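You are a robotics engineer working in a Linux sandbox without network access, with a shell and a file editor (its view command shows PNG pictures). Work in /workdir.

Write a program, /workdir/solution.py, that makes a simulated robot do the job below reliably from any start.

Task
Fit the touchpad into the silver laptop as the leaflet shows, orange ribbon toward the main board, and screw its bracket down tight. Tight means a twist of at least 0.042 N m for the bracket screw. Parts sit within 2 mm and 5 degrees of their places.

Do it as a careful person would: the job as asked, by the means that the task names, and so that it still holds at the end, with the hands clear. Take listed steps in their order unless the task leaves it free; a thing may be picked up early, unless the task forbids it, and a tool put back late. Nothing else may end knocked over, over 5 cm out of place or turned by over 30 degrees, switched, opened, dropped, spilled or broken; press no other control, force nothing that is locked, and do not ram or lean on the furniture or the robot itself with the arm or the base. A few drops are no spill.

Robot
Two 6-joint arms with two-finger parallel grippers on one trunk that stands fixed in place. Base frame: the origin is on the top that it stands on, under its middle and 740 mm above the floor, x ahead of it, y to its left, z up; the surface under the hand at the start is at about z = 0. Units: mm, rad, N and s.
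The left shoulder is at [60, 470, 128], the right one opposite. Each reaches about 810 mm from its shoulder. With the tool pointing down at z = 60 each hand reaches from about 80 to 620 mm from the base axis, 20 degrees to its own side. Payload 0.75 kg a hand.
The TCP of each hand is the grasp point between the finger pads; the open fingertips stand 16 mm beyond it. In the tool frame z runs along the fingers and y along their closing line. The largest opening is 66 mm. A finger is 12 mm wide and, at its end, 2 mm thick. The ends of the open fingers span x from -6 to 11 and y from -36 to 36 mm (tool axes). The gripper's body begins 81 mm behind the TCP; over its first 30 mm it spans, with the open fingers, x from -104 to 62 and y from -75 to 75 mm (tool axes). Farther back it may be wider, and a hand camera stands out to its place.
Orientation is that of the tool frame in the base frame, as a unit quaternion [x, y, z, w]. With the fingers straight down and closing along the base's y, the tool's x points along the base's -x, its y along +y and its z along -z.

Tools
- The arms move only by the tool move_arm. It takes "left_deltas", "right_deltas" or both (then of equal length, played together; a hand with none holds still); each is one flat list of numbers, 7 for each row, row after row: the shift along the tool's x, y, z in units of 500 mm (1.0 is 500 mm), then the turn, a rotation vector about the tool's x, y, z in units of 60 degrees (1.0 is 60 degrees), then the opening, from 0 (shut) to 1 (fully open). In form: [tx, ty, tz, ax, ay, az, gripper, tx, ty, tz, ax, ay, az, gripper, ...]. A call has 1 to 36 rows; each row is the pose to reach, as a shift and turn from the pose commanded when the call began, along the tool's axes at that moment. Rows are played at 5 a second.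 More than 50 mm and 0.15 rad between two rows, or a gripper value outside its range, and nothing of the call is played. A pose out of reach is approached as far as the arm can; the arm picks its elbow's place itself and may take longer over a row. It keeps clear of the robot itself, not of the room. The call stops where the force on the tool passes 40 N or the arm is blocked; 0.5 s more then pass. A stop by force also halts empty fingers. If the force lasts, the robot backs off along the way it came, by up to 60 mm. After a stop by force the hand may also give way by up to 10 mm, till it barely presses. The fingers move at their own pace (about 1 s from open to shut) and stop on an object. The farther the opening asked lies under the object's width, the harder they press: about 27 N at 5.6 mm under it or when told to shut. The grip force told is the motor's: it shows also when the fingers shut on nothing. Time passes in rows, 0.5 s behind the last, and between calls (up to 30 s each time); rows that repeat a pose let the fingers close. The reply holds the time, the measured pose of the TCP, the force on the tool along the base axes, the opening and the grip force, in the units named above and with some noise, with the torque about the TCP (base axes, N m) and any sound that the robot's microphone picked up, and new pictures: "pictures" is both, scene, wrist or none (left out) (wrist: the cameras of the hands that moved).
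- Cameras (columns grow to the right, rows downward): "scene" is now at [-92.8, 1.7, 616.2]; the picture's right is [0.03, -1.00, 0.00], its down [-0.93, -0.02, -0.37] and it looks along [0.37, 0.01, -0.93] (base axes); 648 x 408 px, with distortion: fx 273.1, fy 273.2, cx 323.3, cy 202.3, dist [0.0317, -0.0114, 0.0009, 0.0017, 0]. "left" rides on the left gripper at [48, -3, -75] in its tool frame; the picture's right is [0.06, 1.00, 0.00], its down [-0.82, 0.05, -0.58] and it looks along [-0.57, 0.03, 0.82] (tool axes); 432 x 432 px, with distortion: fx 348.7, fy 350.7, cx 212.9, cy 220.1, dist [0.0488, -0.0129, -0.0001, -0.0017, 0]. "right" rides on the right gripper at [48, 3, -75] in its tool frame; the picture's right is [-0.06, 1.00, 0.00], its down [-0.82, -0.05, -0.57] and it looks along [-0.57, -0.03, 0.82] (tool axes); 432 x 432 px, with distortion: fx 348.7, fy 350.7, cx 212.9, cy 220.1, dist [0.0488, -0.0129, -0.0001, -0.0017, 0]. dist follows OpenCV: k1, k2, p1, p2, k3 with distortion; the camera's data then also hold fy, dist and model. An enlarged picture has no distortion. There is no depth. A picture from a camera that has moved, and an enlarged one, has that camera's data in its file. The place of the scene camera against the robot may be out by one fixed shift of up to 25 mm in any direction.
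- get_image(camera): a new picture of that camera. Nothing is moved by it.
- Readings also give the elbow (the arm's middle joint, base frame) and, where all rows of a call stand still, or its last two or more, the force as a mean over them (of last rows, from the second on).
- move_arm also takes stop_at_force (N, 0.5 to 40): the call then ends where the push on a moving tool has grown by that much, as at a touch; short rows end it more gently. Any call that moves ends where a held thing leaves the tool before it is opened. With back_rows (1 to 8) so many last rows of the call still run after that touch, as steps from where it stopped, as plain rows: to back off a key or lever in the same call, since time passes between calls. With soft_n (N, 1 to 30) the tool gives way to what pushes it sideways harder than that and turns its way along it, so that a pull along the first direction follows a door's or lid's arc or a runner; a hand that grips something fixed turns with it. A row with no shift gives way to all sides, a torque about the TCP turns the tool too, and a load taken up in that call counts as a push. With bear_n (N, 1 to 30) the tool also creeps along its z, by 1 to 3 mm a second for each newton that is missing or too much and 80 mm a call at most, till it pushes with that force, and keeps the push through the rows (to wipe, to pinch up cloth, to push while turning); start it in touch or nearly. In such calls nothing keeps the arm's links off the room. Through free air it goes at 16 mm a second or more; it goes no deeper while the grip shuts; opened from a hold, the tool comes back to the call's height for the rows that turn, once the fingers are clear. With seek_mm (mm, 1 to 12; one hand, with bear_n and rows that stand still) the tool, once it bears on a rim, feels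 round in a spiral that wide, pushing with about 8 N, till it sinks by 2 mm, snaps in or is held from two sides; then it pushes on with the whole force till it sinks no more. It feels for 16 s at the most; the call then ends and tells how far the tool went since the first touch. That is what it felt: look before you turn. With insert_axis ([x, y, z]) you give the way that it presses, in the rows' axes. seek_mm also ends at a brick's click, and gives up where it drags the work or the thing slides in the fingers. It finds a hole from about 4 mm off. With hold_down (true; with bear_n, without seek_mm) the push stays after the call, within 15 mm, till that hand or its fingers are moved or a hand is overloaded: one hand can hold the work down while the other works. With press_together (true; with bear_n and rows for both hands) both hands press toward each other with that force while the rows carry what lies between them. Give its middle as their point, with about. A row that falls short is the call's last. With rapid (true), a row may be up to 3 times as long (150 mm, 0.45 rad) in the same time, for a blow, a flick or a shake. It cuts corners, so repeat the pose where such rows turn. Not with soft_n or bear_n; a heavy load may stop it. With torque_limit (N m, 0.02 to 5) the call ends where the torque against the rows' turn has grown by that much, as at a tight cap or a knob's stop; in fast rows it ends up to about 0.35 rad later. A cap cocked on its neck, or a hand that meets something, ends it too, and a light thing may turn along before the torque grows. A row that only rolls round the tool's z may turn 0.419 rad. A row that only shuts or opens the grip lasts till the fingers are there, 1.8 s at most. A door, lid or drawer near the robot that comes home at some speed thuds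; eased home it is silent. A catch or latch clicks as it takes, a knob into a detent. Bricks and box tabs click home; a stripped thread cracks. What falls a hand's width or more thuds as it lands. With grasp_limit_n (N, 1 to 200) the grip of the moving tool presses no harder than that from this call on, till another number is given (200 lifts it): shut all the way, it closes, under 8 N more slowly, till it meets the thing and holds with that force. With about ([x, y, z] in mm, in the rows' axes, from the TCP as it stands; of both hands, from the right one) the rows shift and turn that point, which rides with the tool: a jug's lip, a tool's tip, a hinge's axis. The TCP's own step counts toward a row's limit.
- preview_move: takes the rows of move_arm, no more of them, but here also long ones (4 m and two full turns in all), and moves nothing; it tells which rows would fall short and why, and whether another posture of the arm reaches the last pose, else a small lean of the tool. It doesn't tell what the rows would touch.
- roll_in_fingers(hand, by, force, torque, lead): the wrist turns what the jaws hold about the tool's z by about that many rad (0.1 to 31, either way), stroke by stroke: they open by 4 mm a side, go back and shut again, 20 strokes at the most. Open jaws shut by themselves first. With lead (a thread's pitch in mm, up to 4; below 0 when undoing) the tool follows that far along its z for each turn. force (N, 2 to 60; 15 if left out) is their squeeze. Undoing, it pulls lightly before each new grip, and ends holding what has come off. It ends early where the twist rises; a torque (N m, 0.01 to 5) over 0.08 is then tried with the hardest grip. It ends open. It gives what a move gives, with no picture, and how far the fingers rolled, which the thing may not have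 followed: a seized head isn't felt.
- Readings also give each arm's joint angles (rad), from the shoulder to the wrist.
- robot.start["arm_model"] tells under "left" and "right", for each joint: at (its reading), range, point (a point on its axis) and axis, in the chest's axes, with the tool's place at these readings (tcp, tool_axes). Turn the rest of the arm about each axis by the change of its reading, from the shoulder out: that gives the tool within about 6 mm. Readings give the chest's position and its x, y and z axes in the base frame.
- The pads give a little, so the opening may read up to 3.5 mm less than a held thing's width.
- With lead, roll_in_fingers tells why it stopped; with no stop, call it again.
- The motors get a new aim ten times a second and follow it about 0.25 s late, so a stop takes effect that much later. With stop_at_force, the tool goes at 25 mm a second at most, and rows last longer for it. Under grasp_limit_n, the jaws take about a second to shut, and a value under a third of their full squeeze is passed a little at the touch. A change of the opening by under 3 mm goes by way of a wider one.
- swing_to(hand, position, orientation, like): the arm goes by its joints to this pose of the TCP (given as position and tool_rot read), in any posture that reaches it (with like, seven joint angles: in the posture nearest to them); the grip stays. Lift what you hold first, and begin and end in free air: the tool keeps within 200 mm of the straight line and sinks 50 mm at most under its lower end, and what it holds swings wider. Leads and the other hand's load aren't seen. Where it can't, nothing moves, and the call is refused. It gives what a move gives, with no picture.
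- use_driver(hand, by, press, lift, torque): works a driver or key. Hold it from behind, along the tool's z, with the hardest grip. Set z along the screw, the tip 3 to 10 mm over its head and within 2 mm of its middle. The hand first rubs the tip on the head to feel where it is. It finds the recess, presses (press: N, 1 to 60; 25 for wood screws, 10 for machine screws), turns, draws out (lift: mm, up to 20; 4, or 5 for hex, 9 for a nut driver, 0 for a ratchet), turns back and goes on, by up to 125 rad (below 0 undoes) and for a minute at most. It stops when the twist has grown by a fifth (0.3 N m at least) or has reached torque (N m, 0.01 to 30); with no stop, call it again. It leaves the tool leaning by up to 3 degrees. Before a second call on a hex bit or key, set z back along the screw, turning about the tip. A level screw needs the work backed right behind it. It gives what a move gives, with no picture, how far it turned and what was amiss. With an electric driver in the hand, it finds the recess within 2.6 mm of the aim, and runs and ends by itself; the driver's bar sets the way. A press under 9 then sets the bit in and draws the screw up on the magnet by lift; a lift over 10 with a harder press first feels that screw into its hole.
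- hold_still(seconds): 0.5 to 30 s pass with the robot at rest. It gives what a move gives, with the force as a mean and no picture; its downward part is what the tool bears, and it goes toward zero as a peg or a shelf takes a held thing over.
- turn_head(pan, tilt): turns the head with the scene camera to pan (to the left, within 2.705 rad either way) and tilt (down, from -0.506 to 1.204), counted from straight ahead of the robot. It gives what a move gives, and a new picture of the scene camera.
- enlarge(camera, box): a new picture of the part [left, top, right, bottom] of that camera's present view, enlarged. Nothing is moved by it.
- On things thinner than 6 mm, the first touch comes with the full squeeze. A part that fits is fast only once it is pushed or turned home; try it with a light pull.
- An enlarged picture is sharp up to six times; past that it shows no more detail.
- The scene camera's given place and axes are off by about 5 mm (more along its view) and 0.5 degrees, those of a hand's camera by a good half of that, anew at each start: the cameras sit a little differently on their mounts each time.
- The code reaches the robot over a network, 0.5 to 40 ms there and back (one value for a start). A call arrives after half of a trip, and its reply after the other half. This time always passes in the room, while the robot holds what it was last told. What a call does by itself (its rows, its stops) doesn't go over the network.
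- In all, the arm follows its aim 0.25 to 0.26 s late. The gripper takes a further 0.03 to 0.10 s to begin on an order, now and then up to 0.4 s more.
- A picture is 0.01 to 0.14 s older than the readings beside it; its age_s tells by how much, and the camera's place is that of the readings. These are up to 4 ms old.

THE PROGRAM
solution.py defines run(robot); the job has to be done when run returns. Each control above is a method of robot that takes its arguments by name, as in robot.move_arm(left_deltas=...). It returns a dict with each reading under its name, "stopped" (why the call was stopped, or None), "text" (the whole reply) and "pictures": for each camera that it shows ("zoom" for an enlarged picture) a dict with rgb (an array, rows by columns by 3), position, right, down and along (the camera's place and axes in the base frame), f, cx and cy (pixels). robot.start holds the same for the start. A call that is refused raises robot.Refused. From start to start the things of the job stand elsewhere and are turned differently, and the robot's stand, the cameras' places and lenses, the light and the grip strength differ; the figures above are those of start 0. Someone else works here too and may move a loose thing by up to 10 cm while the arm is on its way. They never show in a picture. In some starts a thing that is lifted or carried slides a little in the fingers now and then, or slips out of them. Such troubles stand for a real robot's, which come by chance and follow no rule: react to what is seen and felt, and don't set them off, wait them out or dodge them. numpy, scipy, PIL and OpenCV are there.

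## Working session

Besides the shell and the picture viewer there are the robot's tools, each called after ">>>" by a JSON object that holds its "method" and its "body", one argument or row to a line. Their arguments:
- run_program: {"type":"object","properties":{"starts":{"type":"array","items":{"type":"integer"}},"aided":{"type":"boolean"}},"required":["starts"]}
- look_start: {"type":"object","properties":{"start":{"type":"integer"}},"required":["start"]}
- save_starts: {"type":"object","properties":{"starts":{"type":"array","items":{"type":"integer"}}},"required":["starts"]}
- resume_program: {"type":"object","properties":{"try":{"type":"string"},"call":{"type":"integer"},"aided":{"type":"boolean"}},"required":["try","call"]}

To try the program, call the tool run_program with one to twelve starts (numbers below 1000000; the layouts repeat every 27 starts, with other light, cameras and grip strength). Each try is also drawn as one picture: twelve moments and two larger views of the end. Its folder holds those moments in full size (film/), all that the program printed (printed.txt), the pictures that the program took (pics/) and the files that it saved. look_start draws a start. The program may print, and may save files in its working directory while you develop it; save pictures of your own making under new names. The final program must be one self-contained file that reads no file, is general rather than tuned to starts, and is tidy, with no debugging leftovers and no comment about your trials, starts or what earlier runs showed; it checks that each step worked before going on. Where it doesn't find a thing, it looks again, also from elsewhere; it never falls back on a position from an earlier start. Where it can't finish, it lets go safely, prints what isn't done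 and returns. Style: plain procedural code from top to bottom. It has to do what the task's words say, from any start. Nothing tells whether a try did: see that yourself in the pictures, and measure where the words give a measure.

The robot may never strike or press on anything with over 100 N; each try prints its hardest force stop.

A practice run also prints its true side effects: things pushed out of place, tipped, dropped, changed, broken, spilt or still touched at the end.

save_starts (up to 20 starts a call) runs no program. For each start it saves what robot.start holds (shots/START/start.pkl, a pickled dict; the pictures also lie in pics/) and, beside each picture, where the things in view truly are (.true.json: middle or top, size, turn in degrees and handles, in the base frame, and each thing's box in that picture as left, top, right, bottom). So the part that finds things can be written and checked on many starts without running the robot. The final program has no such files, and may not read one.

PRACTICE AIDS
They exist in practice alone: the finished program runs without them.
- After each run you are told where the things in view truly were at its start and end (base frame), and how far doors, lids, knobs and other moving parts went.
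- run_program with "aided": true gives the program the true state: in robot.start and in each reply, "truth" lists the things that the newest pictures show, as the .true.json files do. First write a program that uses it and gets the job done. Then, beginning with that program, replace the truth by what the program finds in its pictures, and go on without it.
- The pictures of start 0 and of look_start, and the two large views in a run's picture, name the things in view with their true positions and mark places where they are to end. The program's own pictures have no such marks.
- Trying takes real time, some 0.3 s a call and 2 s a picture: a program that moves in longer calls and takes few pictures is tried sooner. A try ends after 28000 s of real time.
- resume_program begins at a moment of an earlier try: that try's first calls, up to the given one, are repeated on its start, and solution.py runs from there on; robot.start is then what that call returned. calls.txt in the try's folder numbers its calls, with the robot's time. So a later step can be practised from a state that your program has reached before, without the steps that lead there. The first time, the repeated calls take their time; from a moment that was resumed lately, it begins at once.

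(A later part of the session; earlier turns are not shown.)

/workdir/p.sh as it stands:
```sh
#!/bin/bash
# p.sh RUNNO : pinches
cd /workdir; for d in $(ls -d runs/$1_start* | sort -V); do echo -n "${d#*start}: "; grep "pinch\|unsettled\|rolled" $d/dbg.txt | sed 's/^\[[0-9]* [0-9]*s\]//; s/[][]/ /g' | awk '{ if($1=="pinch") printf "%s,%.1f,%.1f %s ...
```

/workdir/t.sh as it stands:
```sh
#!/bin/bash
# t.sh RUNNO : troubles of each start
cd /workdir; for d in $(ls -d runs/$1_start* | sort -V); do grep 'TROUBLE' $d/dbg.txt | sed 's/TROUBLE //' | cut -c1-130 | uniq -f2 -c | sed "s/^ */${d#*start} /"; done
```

>>> {"method": "run_program", "body": {
  "starts": [4,11,17,25,23,12,26,27,28,29],
  "aided": true
}}

```text
start 4: the program ran to its end; ended at 447 s after 389 calls; force stops 0; side effects: none; picture: runs/061_start4/film.png
truly, at the start (base frame, mm): green touchpad middle [283.0, 310.0, 14.0], turned -96.0 degrees; touchpad bracket middle [194.0, 324.0, 16.0], turned -101.0 degrees; small screwdriver middle [214.0, -189.0, 76.0], turned -78.0 degrees; leaflet middle [457.0, -34.0, 133.0], turned -91.0 degrees; silver laptop middle [208.0, 30.0, 10.0], turned -90.0 degrees; screwdriver stand middle [213.0, -188.0, 23.0], turned -78.0 degrees; parts board middle [238.0, 317.0, 6.0], turned -99.0 degrees; screw rack middle [101.0, -243.0, 7.0], turned -65.0 degrees; mug middle [520.0, 430.0, 48.0], turned 60.0 degrees; duct tape middle [530.0, -390.0, 24.0], turned -90.0 degrees
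truly, at the end (base frame, mm): green touchpad middle [139.0, 28.0, 11.0], turned -90.0 degrees; touchpad bracket middle [139.0, 28.0, 18.0], turned -90.0 degrees; bracket screw middle [153.0, -30.0, 17.0], turned -162.0 degrees; bracket screw middle [125.0, -30.0, 17.0], turned -155.0 degrees; small screwdriver middle [214.0, -189.0, 76.0], turned -78.0 degrees; parts board middle [238.0, 317.0, 6.0], turned -99.0 degrees; screwdriver stand middle [213.0, -188.0, 23.0], turned -78.0 degrees; screw rack middle [102.0, -243.0, 7.0], turned -65.0 degrees; mug middle [520.0, 430.0, 48.0], turned 60.0 degrees; duct tape middle [530.0, -390.0, 24.0], turned -90.0 degrees; blue drive carton middle [250.0, -560.0, 9.0], turned -95.0 degrees; leaflet middle [457.0, -34.0, 133.0], turned -91.0 degrees; silver laptop middle [208.0, 28.0, 10.0], turned -90.0 degrees; green memory carton middle [110.0, -570.0, 9.0], turned -86.0 degrees
truly, parts that move: flat brown box left side turns from 90 (shut) to 0 (open) degrees: 0 at the start, 0 to 0 on the way, 0 at the end; flat brown box left front ear turns from 90 (shut) to 0 (open) degrees: -0 at the start, -0 to -0 on the way, -0 at the end; flat brown box left back ear turns from 90 (shut) to 0 (open) degrees: 0 at the start, 0 to 0 on the way, 0 at the end
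The touchpad and its bracket are in, and the four screws are tight.

start 11: the program ran to its end; ended at 452 s after 369 calls; force stops 0; side effects: none; picture: runs/061_start11/film.png
truly, at the start (base frame, mm): green touchpad middle [280.0, 360.0, 14.0], turned -52.0 degrees; touchpad bracket middle [206.0, 308.0, 16.0], turned -57.0 degrees; small screwdriver middle [305.0, -241.0, 76.0], turned -86.0 degrees; leaflet middle [468.0, -51.0, 133.0], turned -87.0 degrees; screwdriver stand middle [304.0, -240.0, 23.0], turned -86.0 degrees; silver laptop middle [208.0, 30.0, 10.0], turned -90.0 degrees; parts board middle [243.0, 334.0, 6.0], turned -55.0 degrees; screw rack middle [22.0, -252.0, 7.0], turned -63.0 degrees; duct tape middle [530.0, -390.0, 24.0], turned -90.0 degrees; mug middle [520.0, 430.0, 48.0], turned 60.0 degrees
truly, at the end (base frame, mm): green touchpad middle [139.0, 28.0, 11.0], turned -90.0 degrees; touchpad bracket middle [139.0, 28.0, 18.0], turned -90.0 degrees; bracket screw middle [153.0, -30.0, 17.0], turned -179.0 degrees; bracket screw middle [125.0, -30.0, 17.0], turned -170.0 degrees; small screwdriver middle [305.0, -241.0, 76.0], turned -86.0 degrees; screwdriver stand middle [304.0, -240.0, 23.0], turned -86.0 degrees; parts board middle [243.0, 334.0, 6.0], turned -55.0 degrees; mug middle [520.0, 430.0, 48.0], turned 60.0 degrees; leaflet middle [468.0, -51.0, 133.0], turned -87.0 degrees; duct tape middle [530.0, -390.0, 24.0], turned -90.0 degrees; screw rack middle [21.0, -251.0, 7.0], turned -63.0 degrees; blue drive carton middle [250.0, -560.0, 9.0], turned -95.0 degrees; silver laptop middle [208.0, 28.0, 10.0], turned -90.0 degrees; green memory carton middle [110.0, -570.0, 9.0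], turned -86.0 degrees
truly, parts that move: flat brown box left front ear turns from 90 (shut) to 0 (open) degrees: -0 at the start, -0 to -0 on the way, -0 at the end; flat brown box left side turns from 90 (shut) to 0 (open) degrees: 0 at the start, 0 to 0 on the way, 0 at the end; flat brown box left back ear turns from 90 (shut) to 0 (open) degrees: 0 at the start, 0 to 0 on the way, 0 at the end
The touchpad and its bracket are in, and the four screws are tight.

start 17: the program ran to its end; ended at 122 s after 235 calls; force stops 0; side effects: none; picture: runs/061_start17/film.png
truly, at the start (base frame, mm): green touchpad middle [162.0, 310.0, 14.0], turned -83.0 degrees; touchpad bracket middle [72.0, 303.0, 16.0], turned -88.0 degrees; leaflet middle [454.0, 59.0, 133.0], turned -91.0 degrees; small screwdriver middle [317.0, -268.0, 76.0], turned -66.0 degrees; silver laptop middle [208.0, 30.0, 10.0], turned -90.0 degrees; screwdriver stand middle [316.0, -268.0, 23.0], turned -66.0 degrees; mug middle [520.0, 430.0, 48.0], turned 60.0 degrees; parts board middle [117.0, 306.0, 6.0], turned -86.0 degrees; screw rack middle [28.0, -129.0, 7.0], turned -117.0 degrees; duct tape middle [530.0, -390.0, 24.0], turned -90.0 degrees
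truly, at the end (base frame, mm): green touchpad middle [139.0, 30.0, 11.0], turned -90.0 degrees; touchpad bracket middle [139.0, 30.0, 18.0], turned -90.0 degrees; small screwdriver middle [317.0, -268.0, 76.0], turned -66.0 degrees; screwdriver stand middle [316.0, -268.0, 23.0], turned -66.0 degrees; mug middle [520.0, 430.0, 48.0], turned 60.0 degrees; parts board middle [117.0, 306.0, 6.0], turned -86.0 degrees; leaflet middle [454.0, 59.0, 133.0], turned -91.0 degrees; duct tape middle [530.0, -390.0, 24.0], turned -90.0 degrees; blue drive carton middle [250.0, -560.0, 9.0], turned -95.0 degrees; silver laptop middle [208.0, 30.0, 10.0], turned -90.0 degrees; screw rack middle [28.0, -129.0, 7.0], turned -117.0 degrees; green memory carton middle [110.0, -570.0, 9.0], turned -86.0 degrees
Stopped, because the screw rack lies where the arm can't take it. Not done: set screw 1, check screw 1, set screw 2, check screw 2, set screw 3, check screw 3, set screw 4, check screw 4, tighten screw 1, tighten screw 2, tighten screw 3, tighten screw 4, put the screwdriver back, take the hands clear.

start 25: the program ran to its end; ended at 451 s after 383 calls; force stops 0; side effects: none; picture: runs/061_start25/film.png
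truly, at the start (base frame, mm): green touchpad middle [250.0, 337.0, 14.0], turned -79.0 degrees; touchpad bracket middle [161.0, 324.0, 16.0], turned -84.0 degrees; leaflet middle [489.0, 103.0, 133.0], turned -100.0 degrees; small screwdriver middle [191.0, -212.0, 76.0], turned -111.0 degrees; silver laptop middle [208.0, 30.0, 10.0], turned -90.0 degrees; screwdriver stand middle [190.0, -211.0, 23.0], turned -111.0 degrees; duct tape middle [530.0, -390.0, 24.0], turned -90.0 degrees; screw rack middle [83.0, -272.0, 7.0], turned -71.0 degrees; parts board middle [205.0, 331.0, 6.0], turned -82.0 degrees; blue drive carton middle [250.0, -560.0, 9.0], turned -95.0 degrees; mug middle [520.0, 430.0, 48.0], turned 60.0 degrees; green memory carton middle [110.0, -570.0, 9.0], turned -86.0 degrees
truly, at the end (base frame, mm): green touchpad middle [139.0, 30.0, 11.0], turned -90.0 degrees; touchpad bracket middle [139.0, 30.0, 18.0], turned -90.0 degrees; bracket screw middle [153.0, -28.0, 17.0], turned 180.0 degrees; bracket screw middle [125.0, -28.0, 17.0], turned -171.0 degrees; small screwdriver middle [191.0, -212.0, 76.0], turned -111.0 degrees; parts board middle [205.0, 331.0, 6.0], turned -82.0 degrees; screwdriver stand middle [190.0, -211.0, 23.0], turned -111.0 degrees; mug middle [520.0, 430.0, 48.0], turned 60.0 degrees; leaflet middle [489.0, 103.0, 133.0], turned -100.0 degrees; screw rack middle [85.0, -272.0, 7.0], turned -72.0 degrees; duct tape middle [530.0, -390.0, 24.0], turned -90.0 degrees; blue drive carton middle [250.0, -560.0, 9.0], turned -95.0 degrees; silver laptop middle [208.0, 30.0, 10.0], turned -90.0 degrees; green memory carton middle [110.0, -570.0, 9.0], turned -86.0 degrees
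truly, parts that move: flat brown box left side turns from 90 (shut) to 0 (open) degrees: 0 at the start, 0 to 0 on the way, 0 at the end; flat brown box left back ear turns from 90 (shut) to 0 (open) degrees: 0 at the start, 0 to 0 on the way, 0 at the end; flat brown box left lid wing turns from 90 (shut) to 0 (open) degrees: 0 at the start, 0 to 0 on the way, 0 at the end
The touchpad and its bracket are in, and the four screws are tight.

start 23: the program ran to its end; ended at 493 s after 413 calls; force stops 0; side effects: none; picture: runs/061_start23/film.png
truly, at the start (base frame, mm): green touchpad middle [282.0, 303.0, 14.0], turned -87.0 degrees; touchpad bracket middle [192.0, 303.0, 16.0], turned -92.0 degrees; leaflet middle [483.0, 10.0, 133.0], turned -101.0 degrees; small screwdriver middle [231.0, -229.0, 76.0], turned -64.0 degrees; silver laptop middle [208.0, 30.0, 10.0], turned -90.0 degrees; screwdriver stand middle [230.0, -229.0, 23.0], turned -64.0 degrees; parts board middle [237.0, 303.0, 6.0], turned -90.0 degrees; screw rack middle [104.0, -273.0, 7.0], turned -91.0 degrees; duct tape middle [530.0, -390.0, 24.0], turned -90.0 degrees
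truly, at the end (base frame, mm): green touchpad middle [139.0, 30.0, 11.0], turned -90.0 degrees; touchpad bracket middle [139.0, 30.0, 18.0], turned -90.0 degrees; bracket screw middle [153.0, -28.0, 17.0], turned 171.0 degrees; bracket screw middle [125.0, -28.0, 17.0], turned 177.0 degrees; small screwdriver middle [231.0, -229.0, 76.0], turned -64.0 degrees; screwdriver stand middle [230.0, -229.0, 23.0], turned -64.0 degrees; parts board middle [237.0, 303.0, 6.0], turned -90.0 degrees; screw rack middle [105.0, -274.0, 7.0], turned -92.0 degrees; mug middle [520.0, 430.0, 48.0], turned 60.0 degrees; duct tape middle [530.0, -390.0, 24.0], turned -90.0 degrees; blue drive carton middle [250.0, -560.0, 9.0], turned -95.0 degrees; silver laptop middle [208.0, 30.0, 10.0], turned -90.0 degrees; leaflet middle [483.0, 10.0, 133.0], turned -101.0 degrees; green memory carton middle [110.0, -570.0, 9.0], turned -86.0 degrees
truly, parts that move: flat brown box left side turns from 90 (shut) to 0 (open) degrees: 0 at the start, 0 to 0 on the way, 0 at the end; flat brown box left front ear turns from 90 (shut) to 0 (open) degrees: -0 at the start, -0 to -0 on the way, -0 at the end; flat brown box left back ear turns from 90 (shut) to 0 (open) degrees: 0 at the start, 0 to 0 on the way, 0 at the end
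The touchpad and its bracket are in, and the four screws are tight.

start 12: the program ran to its end; ended at 435 s after 403 calls; force stops 2, the hardest at 40 N; side effects: none; picture: runs/061_start12/film.png
truly, at the start (base frame, mm): green touchpad middle [304.0, 349.0, 14.0], turned -111.0 degrees; touchpad bracket middle [222.0, 386.0, 16.0], turned -116.0 degrees; leaflet middle [466.0, -65.0, 133.0], turned -88.0 degrees; small screwdriver middle [213.0, -288.0, 76.0], turned -100.0 degrees; silver laptop middle [208.0, 30.0, 10.0], turned -90.0 degrees; screwdriver stand middle [212.0, -287.0, 23.0], turned -100.0 degrees; parts board middle [263.0, 368.0, 6.0], turned -114.0 degrees; screw rack middle [100.0, -294.0, 7.0], turned -113.0 degrees; mug middle [520.0, 430.0, 48.0], turned 60.0 degrees; duct tape middle [530.0, -390.0, 24.0], turned -90.0 degrees
truly, at the end (base frame, mm): green touchpad middle [135.0, -13.0, 11.0], turned -82.0 degrees; touchpad bracket middle [135.0, -13.0, 18.0], turned -82.0 degrees; bracket screw middle [114.0, 42.0, 17.0], turned 156.0 degrees; bracket screw middle [157.0, -69.0, 17.0], turned 149.0 degrees; bracket screw middle [141.0, 46.0, 17.0], turned 44.0 degrees; small screwdriver middle [213.0, -288.0, 76.0], turned -100.0 degrees; screwdriver stand middle [212.0, -287.0, 23.0], turned -100.0 degrees; parts board middle [263.0, 368.0, 6.0], turned -114.0 degrees; screw rack middle [100.0, -294.0, 7.0], turned -113.0 degrees; mug middle [520.0, 430.0, 48.0], turned 60.0 degrees; blue drive carton middle [250.0, -560.0, 9.0], turned -95.0 degrees; leaflet middle [466.0, -65.0, 133.0], turned -88.0 degrees; duct tape middle [530.0, -390.0, 24.0], turned -90.0 degrees; silver laptop middle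 [204.0, -4.0, 10.0], turned -82.0 degrees; green memory carton middle [110.0, -570.0, 9.0], turned -86.0 degrees
truly, parts that move: flat brown box left side turns from 90 (shut) to 0 (open) degrees: 0 at the start, 0 to 0 on the way, 0 at the end; flat brown box left front ear turns from 90 (shut) to 0 (open) degrees: -0 at the start, -0 to -0 on the way, -0 at the end; flat brown box left back ear turns from 90 (shut) to 0 (open) degrees: 0 at the start, 0 to 0 on the way, 0 at the end; flat brown box left lid wing turns from 90 (shut) to 0 (open) degrees: 0 at the start, 0 to 0 on the way, 0 at the end
Stopped, because the hand's camera did not see what it expected at the bracket. Not done: set screw 3, check screw 3, set screw 4, check screw 4, tighten screw 1, tighten screw 2, tighten screw 3, tighten screw 4, put the screwdriver back, take the hands clear.

start 26: the program ran to its end; ended at 703 s after 611 calls; force stops 0; side effects: none; picture: runs/061_start26/film.png
truly, at the start (base frame, mm): green touchpad middle [292.0, 357.0, 14.0], turned -95.0 degrees; touchpad bracket middle [203.0, 370.0, 16.0], turned -100.0 degrees; leaflet middle [497.0, 7.0, 133.0], turned -92.0 degrees; small screwdriver middle [208.0, -216.0, 76.0], turned -100.0 degrees; silver laptop middle [208.0, 30.0, 10.0], turned -90.0 degrees; screwdriver stand middle [207.0, -215.0, 23.0], turned -100.0 degrees; screw rack middle [115.0, -295.0, 7.0], turned -102.0 degrees; duct tape middle [530.0, -390.0, 24.0], turned -90.0 degrees; parts board middle [248.0, 364.0, 6.0], turned -98.0 degrees; blue drive carton middle [250.0, -560.0, 9.0], turned -95.0 degrees
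truly, at the end (base frame, mm): green touchpad middle [139.0, 29.0, 11.0], turned -90.0 degrees; touchpad bracket middle [139.0, 29.0, 18.0], turned -90.0 degrees; bracket screw middle [153.0, -29.0, 17.0], turned -179.0 degrees; bracket screw middle [125.0, -29.0, 17.0], turned -174.0 degrees; small screwdriver middle [208.0, -216.0, 76.0], turned -100.0 degrees; screwdriver stand middle [207.0, -215.0, 23.0], turned -100.0 degrees; parts board middle [248.0, 364.0, 6.0], turned -98.0 degrees; screw rack middle [117.0, -296.0, 7.0], turned -101.0 degrees; mug middle [520.0, 430.0, 48.0], turned 60.0 degrees; duct tape middle [530.0, -390.0, 24.0], turned -90.0 degrees; blue drive carton middle [250.0, -560.0, 9.0], turned -95.0 degrees; silver laptop middle [208.0, 29.0, 10.0], turned -90.0 degrees; leaflet middle [497.0, 7.0, 133.0], turned -92.0 degrees; green memory carton middle [110.0, -570.0, 9.0], turned -86.0 degrees
truly, parts that move: flat brown box left side turns from 90 (shut) to 0 (open) degrees: 0 at the start, 0 to 0 on the way, 0 at the end; flat brown box left back ear turns from 90 (shut) to 0 (open) degrees: 0 at the start, 0 to 0 on the way, 0 at the end; flat brown box left lid wing turns from 90 (shut) to 0 (open) degrees: 0 at the start, 0 to 0 on the way, 0 at the end
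The touchpad and its bracket are in, and the four screws are tight.

start 27: the program ran to its end; ended at 415 s after 374 calls; force stops 0; side effects: none; picture: runs/061_start27/film.png
truly, at the start (base frame, mm): green touchpad middle [277.0, 342.0, 14.0], turned -103.0 degrees; touchpad bracket middle [190.0, 367.0, 16.0], turned -108.0 degrees; small screwdriver middle [325.0, -286.0, 76.0], turned -85.0 degrees; leaflet middle [497.0, 49.0, 133.0], turned -97.0 degrees; silver laptop middle [208.0, 30.0, 10.0], turned -90.0 degrees; screwdriver stand middle [324.0, -285.0, 23.0], turned -85.0 degrees; parts board middle [234.0, 354.0, 6.0], turned -106.0 degrees; screw rack middle [14.0, -237.0, 7.0], turned -77.0 degrees; mug middle [520.0, 430.0, 48.0], turned 60.0 degrees; duct tape middle [530.0, -390.0, 24.0], turned -90.0 degrees
truly, at the end (base frame, mm): green touchpad middle [139.0, 29.0, 11.0], turned -90.0 degrees; touchpad bracket middle [139.0, 30.0, 18.0], turned -90.0 degrees; bracket screw middle [153.0, -28.0, 17.0], turned 173.0 degrees; bracket screw middle [125.0, -28.0, 17.0], turned 175.0 degrees; small screwdriver middle [325.0, -286.0, 76.0], turned -85.0 degrees; screwdriver stand middle [324.0, -285.0, 23.0], turned -85.0 degrees; parts board middle [234.0, 354.0, 6.0], turned -106.0 degrees; mug middle [520.0, 430.0, 48.0], turned 60.0 degrees; duct tape middle [530.0, -390.0, 24.0], turned -90.0 degrees; blue drive carton middle [250.0, -560.0, 9.0], turned -95.0 degrees; leaflet middle [497.0, 49.0, 133.0], turned -97.0 degrees; silver laptop middle [208.0, 30.0, 10.0], turned -90.0 degrees; screw rack middle [15.0, -237.0, 7.0], turned -76.0 degrees; green memory carton middle [110.0, -570.0, 9.0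], turned -86.0 degrees
truly, parts that move: flat brown box left front ear turns from 90 (shut) to 0 (open) degrees: -0 at the start, -0 to -0 on the way, -0 at the end; flat brown box left side turns from 90 (shut) to 0 (open) degrees: 0 at the start, 0 to 0 on the way, 0 at the end
The touchpad and its bracket are in, and the four screws are tight.

start 28: the program ran to its end; ended at 460 s after 378 calls; force stops 0; side effects: none; picture: runs/061_start28/film.png
truly, at the start (base frame, mm): green touchpad middle [228.0, 311.0, 14.0], turned -78.0 degrees; touchpad bracket middle [139.0, 297.0, 16.0], turned -83.0 degrees; small screwdriver middle [297.0, -269.0, 76.0], turned -91.0 degrees; screwdriver stand middle [296.0, -268.0, 23.0], turned -91.0 degrees; leaflet middle [455.0, -83.0, 133.0], turned -92.0 degrees; silver laptop middle [208.0, 30.0, 10.0], turned -90.0 degrees; screw rack middle [165.0, -234.0, 7.0], turned -96.0 degrees; duct tape middle [530.0, -390.0, 24.0], turned -90.0 degrees; parts board middle [184.0, 304.0, 6.0], turned -81.0 degrees; mug middle [520.0, 430.0, 48.0], turned 60.0 degrees
truly, at the end (base frame, mm): green touchpad middle [139.0, 30.0, 11.0], turned -90.0 degrees; touchpad bracket middle [139.0, 30.0, 18.0], turned -90.0 degrees; bracket screw middle [153.0, -28.0, 17.0], turned 175.0 degrees; bracket screw middle [125.0, -28.0, 17.0], turned -176.0 degrees; small screwdriver middle [297.0, -269.0, 76.0], turned -91.0 degrees; screwdriver stand middle [296.0, -268.0, 23.0], turned -91.0 degrees; parts board middle [184.0, 304.0, 6.0], turned -81.0 degrees; screw rack middle [166.0, -234.0, 7.0], turned -96.0 degrees; leaflet middle [455.0, -83.0, 133.0], turned -92.0 degrees; mug middle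 [520.0, 430.0, 48.0], turned 60.0 degrees; duct tape middle [530.0, -390.0, 24.0], turned -90.0 degrees; blue drive carton middle [250.0, -560.0, 9.0], turned -95.0 degrees; silver laptop middle [208.0, 30.0, 10.0], turned -90.0 degrees; green memory carton middle [110.0, -570.0, 9.0], turned -86.0 degrees
truly, parts that move: flat brown box left side turns from 90 (shut) to 0 (open) degrees: 0 at the start, 0 to 0 on the way, 0 at the end; flat brown box left back ear turns from 90 (shut) to 0 (open) degrees: 0 at the start, 0 to 0 on the way, 0 at the end
The touchpad and its bracket are in, and the four screws are tight.

start 29: the program ran to its end; ended at 476 s after 385 calls; force stops 1, the hardest at 40 N; side effects: none; picture: runs/061_start29/film.png
truly, at the start (base frame, mm): green touchpad middle [273.0, 309.0, 14.0], turned -106.0 degrees; touchpad bracket middle [188.0, 338.0, 16.0], turned -111.0 degrees; small screwdriver middle [281.0, -270.0, 76.0], turned -116.0 degrees; leaflet middle [471.0, -24.0, 133.0], turned -97.0 degrees; silver laptop middle [208.0, 30.0, 10.0], turned -90.0 degrees; screwdriver stand middle [281.0, -269.0, 23.0], turned -116.0 degrees; parts board middle [231.0, 323.0, 6.0], turned -109.0 degrees; screw rack middle [44.0, -226.0, 7.0], turned -99.0 degrees; duct tape middle [530.0, -390.0, 24.0], turned -90.0 degrees; mug middle [520.0, 430.0, 48.0], turned 60.0 degrees
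truly, at the end (base frame, mm): green touchpad middle [127.0, 21.0, 11.0], turned -86.0 degrees; touchpad bracket middle [127.0, 21.0, 18.0], turned -87.0 degrees; bracket screw middle [109.0, 78.0, 17.0], turned 145.0 degrees; bracket screw middle [144.0, -36.0, 17.0], turned 138.0 degrees; bracket screw middle [137.0, 80.0, 17.0], turned 30.0 degrees; small screwdriver middle [281.0, -270.0, 76.0], turned -116.0 degrees; screwdriver stand middle [281.0, -269.0, 23.0], turned -116.0 degrees; parts board middle [231.0, 323.0, 6.0], turned -109.0 degrees; mug middle [520.0, 430.0, 48.0], turned 60.0 degrees; screw rack middle [45.0, -225.0, 7.0], turned -99.0 degrees; duct tape middle [530.0, -390.0, 24.0], turned -90.0 degrees; blue drive carton middle [250.0, -560.0, 9.0], turned -95.0 degrees; leaflet middle [471.0, -24.0, 133.0], turned -97.0 degrees; silver laptop middle [196.0, 25.0, 10.0], turned -87.0 degrees; green memory carton middle [110.0, -570.0, 9.0], turned -86.0 degrees
truly, parts that move: flat brown box left front ear turns from 90 (shut) to 0 (open) degrees: -0 at the start, -0 to -0 on the way, -0 at the end; flat brown box left side turns from 90 (shut) to 0 (open) degrees: 0 at the start, 0 to 0 on the way, 0 at the end
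Stopped, because the hand's camera did not see what it expected at the bracket. Not done: set screw 3, check screw 3, set screw 4, check screw 4, tighten screw 1, tighten screw 2, tighten screw 3, tighten screw 4, put the screwdriver back, take the hands clear.
```

```bash
cd /workdir; ./t.sh 061; ./p.sh 061; python3 -m tools.racktilt 061
```

```text
4 1 [311 349s] set_screw the right arm was stopped on its way
11 1 [239 260s] set_screw the screw's thread did not catch
12 1 [283 312s] set_screw the screw sits askew in the fingers
12 2 [287 315s] set_screw the right arm was stopped on its way
12 1 [295 322s] set_screw the screw slipped out of the fingers
12 1 [393 416s] set_screw the hand's camera did not see what it expected at the bracket
17 5 [155 113s] set_screw the screw rack lies where the arm can't take it
23 1 [277 290s] set_screw the screw's thread did not catch
26 1 [59 46s] fit_part the touchpad slipped out of the fingers
26 2 [122 96s] fit_part the bracket slipped out of the fingers
26 4 [308 279s] set_screw the screw's thread did not catch
28 1 [240 261s] set_screw the screw's thread did not catch
29 1 [298 336s] set_screw the screw's thread did not catch
29 1 [306 343s] set_screw the screw slipped out of the fingers
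29 3 [347 401s] set_screw the hand's camera did not see what it expected at the bracket
4: 5.7,-0.1,-0.3 t1 (-2.9 t0) | 5.7,0.0,-0.1 t0 (-3.5 t0) | 5.7,0.3,-0.2 t1 (-2.8 t0) | 5.7,0.3,0.3 t1 (-3.0 t0) | 
11: 6.0,-0.6,0.0 t2 (-3.2 t0) | 5.8,-0.0,-0.1 t1 (-3.6 t0) | (-2.2 t0) | 5.8,-0.1,0.1 t1 (-2.9 t0) | 5.8,-0.4,0.4 t4 (-3.6 t0) | 
12: 5.8,-0.4,-0.1 t0 (-3.2 t0) | 5.8,-0.1,0.5 t1 (-3.4 t0) | 5.8,0.5,-0.1 t7 u5.8,-0.3,-0.1 t0 
17: 23: 5.9,-0.1,-0.1 t1 (-3.0 t0) | u5.9,0.2,-0.1 t2 (-3.5 t0) | (-2.2 t0) | 5.7,0.3,0.1 t0 (-3.4 t0) | 5.7,-0.1,-0.3 t1 (-3.2 t0) | 
25: 5.7,-0.3,-0.5 t2 (-3.5 t0) | 5.7,-0.1,-0.3 t1 (-3.1 t0) | 5.7,0.0,-0.2 t0 (-3.3 t0) | 5.7,-0.1,0.1 t1 (-2.9 t0) | 
26: 5.6,0.6,-0.2 t4 (-3.2 t0) | (-2.5 t0) | 5.6,-1.0,-0.1 t8 (-3.2 t0) | 5.9,-0.3,-0.0 t1 (-3.7 t0) | (-2.2 t0) | u5.6,-0.6,0.1 t6 (-4.0 t0) | (-1.9 t0) | (-2.2 t0) | 
27: 5.7,0.4,0.2 t0 (-3.5 t0) | 5.7,-0.6,-0.4 t6 (-3.6 t0) | 5.7,-0.2,0.1 t1 (-2.8 t0) | 5.7,0.2,0.4 t0 (-3.4 t0) | 
28: 5.7,-0.1,-0.3 t2 (-3.1 t0) | 5.7,0.2,0.0 t0 (-3.6 t0) | (-2.1 t0) | 5.7,-0.1,-0.2 t1 (-3.5 t0) | 5.7,-0.3,-0.0 t1 (-3.6 t0) | 
29: 5.9,-0.5,0.1 t9 (-3.5 t0) | 5.9,-0.0,0.0 t1 (-3.2 t0) | 5.9,-0.1,0.0 t2 (-4.1 t0) | 6.0,0.1,-0.5 t0 
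11 
12 
17 
23 
25 
26 
27 
28 
29 175:t9@2,-7,0w6
4 
```

```bash
cd /workdir; wc -l src/*; cat src/j_screws.py
```

```text
    7 src/0_doc.txt
   86 src/a_geom.py
  215 src/b_vision.py
   37 src/c_kin.py
  311 src/d_motion.py
  133 src/e_shapes.py
  107 src/f_look.py
   37 src/g_find.py
   97 src/h_travel.py
   59 src/i_parts.py
  143 src/j_screws.py
  161 src/k_driver.py
   26 src/kin.py
   83 src/w_run.py
   46 src/x0.py
   40 src/x_dbg.py
    5 src/x_exp.py
 1593 total
# ---------------------------------------------------------------- setting the screws by hand

STROKE = 2.8
PITCH = 0.5
STARTED = 5.7
SEATED = 3.05
PINCH = over(at(), 2.0, 0, 0.75 - HEAD_HEIGHT)


def screw_grasps(arm, rack):
    """At the rack's next screw. The arm wavers toward its shoulder, so the fingers best close across that way."""
    ways = [(0.4, 0), (0, 0.08), (0.8, 0), (2.8, 0), (2.4, 0), (0, 0.16), (1.2, 0), (1.8, 0), (0, 0.24)]
    ways = [(0, 0)] + [(side * turn, side * lean) for turn, lean in ways for side in (1, -1)]
    place = at(rack["screws"][0], 0, RACK_TO_HEAD)
    yaw = bearing(arm, rack["pose"] @ place) - yaw_of(rack["pose"])
    return [place @ at(yaw=yaw + turn) @ pose(turn=(0, lean, 0)) @ PINCH for turn, lean in ways]


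def pinch(arm, screw, grasp):
    """Grips a screw by its head, and evenly from both sides, since it tips over otherwise."""
    rim = dict(screw, outline=rim_outline(8, -WARM))
    arm["opening"] = 16
    for _ in range(12):
        goal = screw["pose"] @ grasp
        if apart(tip(arm), goal) > 3:
            tap(arm, goal, at(), -1.5, 0)
        if not settle(arm, goal, (0.8, 0.25, 0.3), 0.02):
            dbg('unsettled', apply(inv(goal), tip(arm)[:3, 3]))  # DBG
            continue
        if locate(rim, look(arm, apply(screw["pose"], box(16, 16, 0, 0))), 3):
            screw["pose"] = rim["pose"]
        if (np.abs(apply(inv(screw["pose"] @ grasp), tip(arm)[:3, 3])) < (1.5, 0.35, 0.4)).all():
            t0 = near('screw', tip(arm))[-3:]  # DBG
            grip(arm, 0)
            dbg('pinch', arm['width'], apply(inv(screw["pose"] @ grasp), tip(arm)[:3, 3]), t0, near('screw', tip(arm)))  # DBG
            if abs(arm["width"] - screw["width"]) < 0.5:
                return hold(arm, screw)
            grip(arm, 16)
    move(arm, at(z=14) @ tip(arm), 30)
    raise Trouble("the fingers did not get hold of the screw")


def take_screw(job):
    arm, rack, screw, head = job["right"], job["rack"], job["screw"], job["head"]
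    arm["opening"] = 40
    need(rack["screws"], "no screw is left in the rack")
    grasp = reach_for(job, arm, rack, screw_grasps, 70, 30)
    x, *others = rack["screws"]
    rack["screws"] = others + [x]
    place = at(x, 0, RACK_TO_HEAD, yaw_of(grasp) + np.pi)
    arm["opening"] = 22
    move(arm, rack["pose"] @ at(z=12) @ grasp, 80)
    view = look(arm, apply(rack["pose"] @ place, box(24, 24, -8, 0)))
    locate(rack, view, 4, slack=[5, 5, 1, 0.005, 0.005, 0.01])
    head["pose"] = rack["pose"] @ place
    expect(job, rack, locate(head, view, 4))
    ridge = rack["pose"] @ at(-15 * np.sign(x), 0, -HEAD_HEIGHT) @ inv(rack["pose"]) @ head["pose"]
    arm["opening"] = 3
    top = feel(arm, over(level(ridge, ridge[2, 3])), at(3.5)) + HEAD_HEIGHT
    screw["pose"] = level(along_sight(head["pose"], view, top), top)
    pinch(arm, screw, inv(place) @ grasp)
    rack.update(screws=others, outline=rack_outline(others))
    move(arm, at(z=12) @ tip(arm), 20)


def over_post(job, post, height):
    """The frame at a height above one of the bracket's holes, turned so that the wrist has a full stroke ahead."""
    place = job["bracket"]["pose"] @ at(*post, height)
    return at(*place[:3, 3], bearing(job["right"], place) + STROKE)


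def beside(job, place, distance):
    """A place on the bracket, from which the arm gets to the given one without swinging its shoulder."""
    way = distance * at(yaw=bearing(job["right"], place))[:3, 0]
    return min((pose(side * way) @ place for side in (-1, 1)), key=lambda T: apart(T, job["bracket"]["pose"]))


def look_past_screw(arm):
    """Follows the held screw's slide along the fingertips. Gives a view of it and of what lies ahead of it."""
    view = look(arm, apply(tip(arm) @ at(8), box(16, 14, 0, 0)), fingers=True)
    locate_in_hand(arm, view, 4, [4, 0.01, 0.01, 0.001, 0.001, 0.001])
    dbg('held', arm["holds"]['held'][:3, 3], near('screw', tip(arm)))  # DBG
    return view


def enter_hole(job, post):
    """Brings the held screw's tip into a hole of the bracket, and presses on it. Gives the hole's mouth."""
    arm, screw, hole = job["right"], job["screw"], job["hole"]
    hole["pose"] = over_post(job, post, 0)
    goal = hole["pose"] @ at(0, 0, 14) @ inv(end_in_hand(arm)) @ at(-8)
    travel(job, arm, goal, 35 if apart(tip(arm), goal) > 20 else goal[2, 3])
    view = look_past_screw(arm)
    expect(job, job["bracket"], locate(hole, view, 7))
    mouth = along_sight(hole["pose"], view, feel(arm, beside(job, hole["pose"], 7), end_in_hand(arm)))
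    need(sink(arm, mouth, end_in_hand(arm), 0.7, 3.5, 2.6), "the screw did not go into its hole")
    dbg('sunk', gap(mouth, tip(arm) @ end_in_hand(arm))[:3], near('screw', tip(arm)))  # DBG
    press(arm, 4)
    return mouth


def set_screw(job, post):
    """Sets a screw into a hole of the bracket and gives it its first turn."""
    arm, screw = job["right"], job["screw"]
    if not arm["holds"]:
        take_screw(job)
    mouth = enter_hole(job, post)
    end = end_in_hand(arm)
    x, y, depth = apply(inv(tip(arm) @ end), mouth[:3, 3])
    dbg('pressed', x, y, depth, near('screw', tip(arm)))  # DBG
    if np.hypot(x, y) > 1.6 and tilt_of(screw["held"]) < 0.2:
        screw["held"] = screw["held"] @ at(z=-2) @ pose(turn=(y / 6, -x / 6, 0)) @ at(z=2)
        raise Trouble("the screw sits askew in the fingers")
    if depth < 1.6 and mouth[2, 3] < job["bracket"]["z"] - 1.7:
        grip(arm, 7.3)
        grip(arm, 0)
        raise Trouble("the screw sits too deep in the fingers")
    need(depth > 1.6, "the screw did not go down to its thread")
    if tilt_of(screw["held"]) < 0.2:
        twist(arm, 1.9, screw["held"][:3, 3], mouth)
        dbg('rolled', gap(mouth, tip(arm) @ end)[:3], arm['width'], near('screw', tip(arm)))  # DBG
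        look_past_screw(arm)
        if gap(mouth, tip(arm) @ end)[2] > -1.95 or apart(end, end_in_hand(arm)) > 1.2:
            twist(arm, -STROKE, screw["held"][:3, 3], mouth)
            raise Trouble("the screw's thread did not catch")
    relax(arm)
    release(arm, 11)
    move(arm, at(z=14) @ tip(arm), 30)


def check_screw(job, post):
    """Makes sure that a screw stands upright in its hole."""
    arm, head, bracket = job["right"], job["head"], job["bracket"]
    goal = over(over_post(job, post, 18), yaw=-STROKE)
    arm["opening"] = OPEN
    travel(job, arm, goal, 50 if apart(tip(arm), goal) > 20 else 0)
    view = look(arm, apply(over_post(job, post, 0), box(36, 36, 0, 0)))
    expect(job, bracket, locate(bracket, view, 8, slack=LEVEL))
    bracket["pose"] = level(bracket["pose"], bracket["z"])
    head["pose"] = place = over_post(job, post, STARTED)
    need(locate(head, view, 6) and apart(head["pose"], place) < 1.8, "a screw does not stand upright in its hole")
    dbg('STARTED', gap(place, head['pose'])[:2], near('screw', head['pose']))  # DBG
```

```bash
cd /workdir; cat src/w_run.py src/h_travel.py; cat build.sh final.sh t.sh p.sh; cat exp/half.py
```

```text
# ---------------------------------------------------------------- the job


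def make_job(robot):
    pad = make_thing("touchpad", pad_outline(), 16, 1)
    pad.update(width=53, depth=3.8, top=4.2, body=box(48, 27, -4, 0), later_outline=pad_outline(),
               around=posts_outline())
    bracket = make_thing("bracket", bracket_outline(LIGHT), 13.2, 1, np.pi / 2)
    bracket.update(width=39, depth=0, top=5.3, body=box(64, 20, -4, 8), later_outline=bracket_outline(ANY),
                   around=laptop_outline())
    head = make_thing("screw's head", head_outline(), 0, -1, 0, 0.3, [5, 5, 0.1, 0.001, 0.001, 0.001])
    rack = make_thing("screw rack", rack_outline(RACK_HOLES), 9, -1, np.pi / 2, slack=LYING)
    driver = make_thing("screwdriver", driver_outline, 0, -1, 0, 0.6, UPRIGHT)
    return dict(robot=robot, left=make_arm(robot, "left"), right=make_arm(robot, "right"), pad=pad, bracket=bracket,
                seat=make_thing("laptop", seat_outline(), 9.3, 0),
                rack=dict(rack, screws=RACK_HOLES),
                stand=make_thing("screwdriver's stand", stand_outline, 8, -1, 0, slack=UPRIGHT),
                head=head, hole=dict(head, name="hole", outline=hole_outline()),
                socket=dict(head, name="socket", outline=socket_outline()),
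                screw=dict(head, name="screw", outline=rim_outline(4, -LIGHT), width=5.7, length=SCREW_LENGTH),
                driver=dict(driver, width=12.3, length=DRIVER_LENGTH), snug=set())


def look_round(job):
    for name in ("seat", "stand", "pad", "bracket"):
        find(job, job[name])


def change_hands(job):
    """The left hand makes room, and the right one learns its offsets over the fitted bracket."""
    seat, bracket = job["seat"], job["bracket"]
    for name in ("stand", "rack"):
        find(job, job[name])
    bracket.update(pose=seat["pose"] @ at(z=bracket["top"]), z=seat["z"] + bracket["top"])
    seat["outline"] = np.vstack([laptop_outline(), moved(bracket["outline"], at(z=bracket["top"]))])
    calibrate(job, job["right"])


def attempt(job, step, *arguments):
    """Tries a step up to five times. Gives the last trouble, or None if the step worked."""
    for _ in range(5):
        try:
            step(job, *arguments)
            return None
        except (Trouble, job["robot"].Refused) as trouble:
            dbg('TROUBLE', step.__name__, trouble)  # DBG
            last = trouble
    return last


def let_go(job, arm):
    """Puts what a hand still holds back where it was taken."""
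    if arm["holds"] is job["driver"]:
        attempt(job, put_driver_back)
    if arm["holds"]:
        goal = arm["holds"]["taken_at"]
        travel(job, arm, at(z=50) @ goal)
        move(arm, goal, 20, stop_at_force=15)
        release(arm, arm["width"] + 12)
        move(arm, raised(tip(arm), 180), 60)


def run(robot):
    robot = Spy(robot)  # DBG
    job = make_job(robot)
    TAG['job'] = job  # DBG
    steps = [("find the things", look_round), ("measure the left arm", calibrate, job["left"]),
             ("fit the touchpad", fit_part, job["pad"]), ("fit the bracket", fit_part, job["bracket"]),
             ("measure the right arm", change_hands)]
    for k, post in enumerate(POSTS, 1):
        steps += [(f"set screw {k}", set_screw, post), (f"check screw {k}", check_screw, post)]
    steps += [(f"tighten screw {k}", drive_screw, post) for k, post in enumerate(POSTS, 1)]
    steps += [("put the screwdriver back", put_driver_back), ("take the hands clear", clear_hands)]
    for k, (name, step, *arguments) in enumerate(steps):
        dbg('STEP', name, round(_tm.time() - TAG['t0']))  # DBG
        trouble = attempt(job, step, *arguments)
        if trouble:
            for hand in ("left", "right"):
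                attempt(job, let_go, job[hand])
            attempt(job, clear_hands)
            print(f"Stopped, because {trouble}. Not done: " + ", ".join(step[0] for step in steps[k:]) + ".")
            return
    print("The touchpad and its bracket are in, and the four screws are tight.")
# ---------------------------------------------------------------- getting to a thing


def driver_gap(job, arm, T):
    """How far the hand at pose T stays from the screwdriver in its stand."""
    if arm["holds"] is job["driver"]:
        return np.inf
    half = arm["opening"] / 2
    hand = [((-13, -half - 14, -30), (15, half + 14, 0)), ((-27, -half - 36, -96), (25, half + 36, -30)),
            ((-25, -75, -250), (25, 75, -96)), ((-104, -24, -250), (62, 24, -80))]
    axis = apply(inv(T) @ job["stand"]["pose"], np.outer(np.linspace(0, DRIVER_LENGTH, 18), (0, 0, 1)))
    return min(np.linalg.norm(axis - np.clip(axis, *corners), axis=1).min() for corners in hand) - 10


def route(job, arm, goal, height, detour):
    """The corners of a way up and across to a pose, as much higher as the screwdriver needs, and poses along it."""
    start, end = raised(tip(arm), height), raised(goal, height)
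    corners = [start, at(detour) @ start, at(detour) @ end, end]
    poses = [T for A, B in zip(corners, corners[1:]) for T in line_of_poses(arm, A, B, 100)]
    if height < 175 and min(driver_gap(job, arm, T) for T in poses) < 25:
        return route(job, arm, goal, height + 20, detour)
    return corners, poses


def travel(job, arm, goal, height=50):
    """Goes up, across and down to a pose, by a detour to the front where the robot's own body is in the way."""
    for detour in (0, 40, 80, 120, 0):
        corners, poses = route(job, arm, goal, height, detour)
        if apart(tip(arm), goal) < 30 or reaches(arm, poses[::len(poses) // 16 + 1]):
            break
        dbg('DETOUR', detour, tip(arm)[:3, 3], goal[:3, 3])  # DBG
    for T in corners + [goal]:
        if norm(gap(tip(arm), T) * np.repeat([1, 100], 3)) > 3:
            need(move(arm, T) or apart(tip(arm), T) < 5, f"the {arm['hand']} arm was stopped on its way")


def clear_hands(job):
    """Takes both arms out of the head camera's view and out of each other's way."""
    for arm, side in ((job["left"], 1), (job["right"], -1)):
        home = over(at(290, 300 * side, 260), yaw=-0.6 * side)
        if norm(gap(tip(arm), home)[:3]) > 20:
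            move(arm, raised(tip(arm), 180))
            travel(job, arm, home, 180)


def find(job, thing):
    clear_hands(job)
    need(survey(job["robot"], thing), f"the {thing['name']} was not found")


def expect(job, thing, seen):
    """If a hand's camera has not seen a thing, searches the table for it, so that the step can begin anew."""
    if not seen:
        find(job, thing)
        raise Trouble(f"the hand's camera did not see what it expected at the {thing['name']}")


def reach_for(job, arm, thing, grasps, height, room=6):
    """Brings the hand to a height above a thing, and follows the thing if it is no longer where it was.

    grasps(arm, thing) lists poses of the hand in the thing's frame; gives the first that the arm has room for."""
    for _ in range(4):
        before = thing["pose"]
        for grasp in grasps(arm, thing):
            way_down = [at(z=z) @ before @ grasp for z in (height, height / 2, 0)]
            clear = thing is job["stand"] or min(driver_gap(job, arm, T) for T in way_down) > 12
            if clear and reaches(arm, way_down, room):
                break
        else:
            raise Trouble(f"the {thing['name']} lies where the arm can't take it")
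        dbg('grasp', thing['name'], (before @ grasp)[:3, 3], angles_for(arm, before @ grasp, arm['angles'])[5], tilt_of(grasp))  # DBG
        travel(job, arm, way_down[0])
        view = look(arm)
        if not locate(thing, view, 15, 0.1) and not locate(thing, view, 120, np.pi, heights=(-8, 0, 8)):
            find(job, thing)
        elif apart(before, thing["pose"]) < 15 and norm(gap(before, thing["pose"])[3:]) < 0.15:
            return grasp
    raise Trouble(f"the hand's camera did not find the {thing['name']}")


def calibrate(job, arm):
    """Learns the arm's offsets and its camera's place from views of the laptop and of its own fingertips."""
    seat = job["seat"]
    side, yaw = (1, np.pi) if arm["hand"] == "right" else (-1, 0)
    arm["opening"] = OPEN
    travel(job, arm, over(seat["pose"], 20 * side, 0, 120, yaw), 190)
    expect(job, seat, sight(arm, seat, look(arm), 75, 0.2))
    arm["opening"] = 58
    travel(job, arm, over(seat["pose"], 105 * side, 8, 17, yaw))
    need(find_fingers(arm), f"the {arm['hand']} hand's camera did not find its fingers")
    arm["offset_spread"] += np.diag(np.square([0.003] * 8 + [4] * 3))
    sight(arm, seat, look(arm), 8)
    arm["opening"] = OPEN
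    move(arm, over(seat["pose"], 30 * side, 0, 50, yaw))
    expect(job, seat, sight(arm, seat, look(arm), 8))


#!/bin/bash
# build.sh [extra.py]: debugging build
cd /workdir; cat src/[a-w]_*.py src/x_dbg.py src/x_exp.py $1 > solution.py; python3 tools/undef.py solution.py
#!/bin/bash
# final.sh : build without debugging lines
cd /workdir; cat src/0_doc.txt src/[a-w]_*.py | grep -v '# DBG$' > solution.py; python3 tools/undef.py solution.py; awk 'length>120' solution.py; grep -n "dbg\|shot(\|TAG" solution.py; wc -l solution.py
#!/bin/bash
# t.sh RUNNO : troubles of each start
cd /workdir; for d in $(ls -d runs/$1_start* | sort -V); do grep 'TROUBLE' $d/dbg.txt | sed 's/TROUBLE //' | cut -c1-130 | uniq -f2 -c | sed "s/^ */${d#*start} /"; done
#!/bin/bash
# p.sh RUNNO : pinches
cd /workdir; for d in $(ls -d runs/$1_start* | sort -V); do echo -n "${d#*start}: "; grep "pinch\|unsettled\|rolled" $d/dbg.txt | sed 's/^\[[0-9]* [0-9]*s\]//; s/[][]/ /g' | awk '{ if($1=="pinch") printf "%s,%.1f,%.1f %s ", $2,$4,$5,$NF; else if($1=="unsettled") printf "u"; else printf "(%.1f %s) | ", $4,$NF}' | cut -c1-330; done
def drive_screw(job,post): pass
def put_driver_back(job): pass
```

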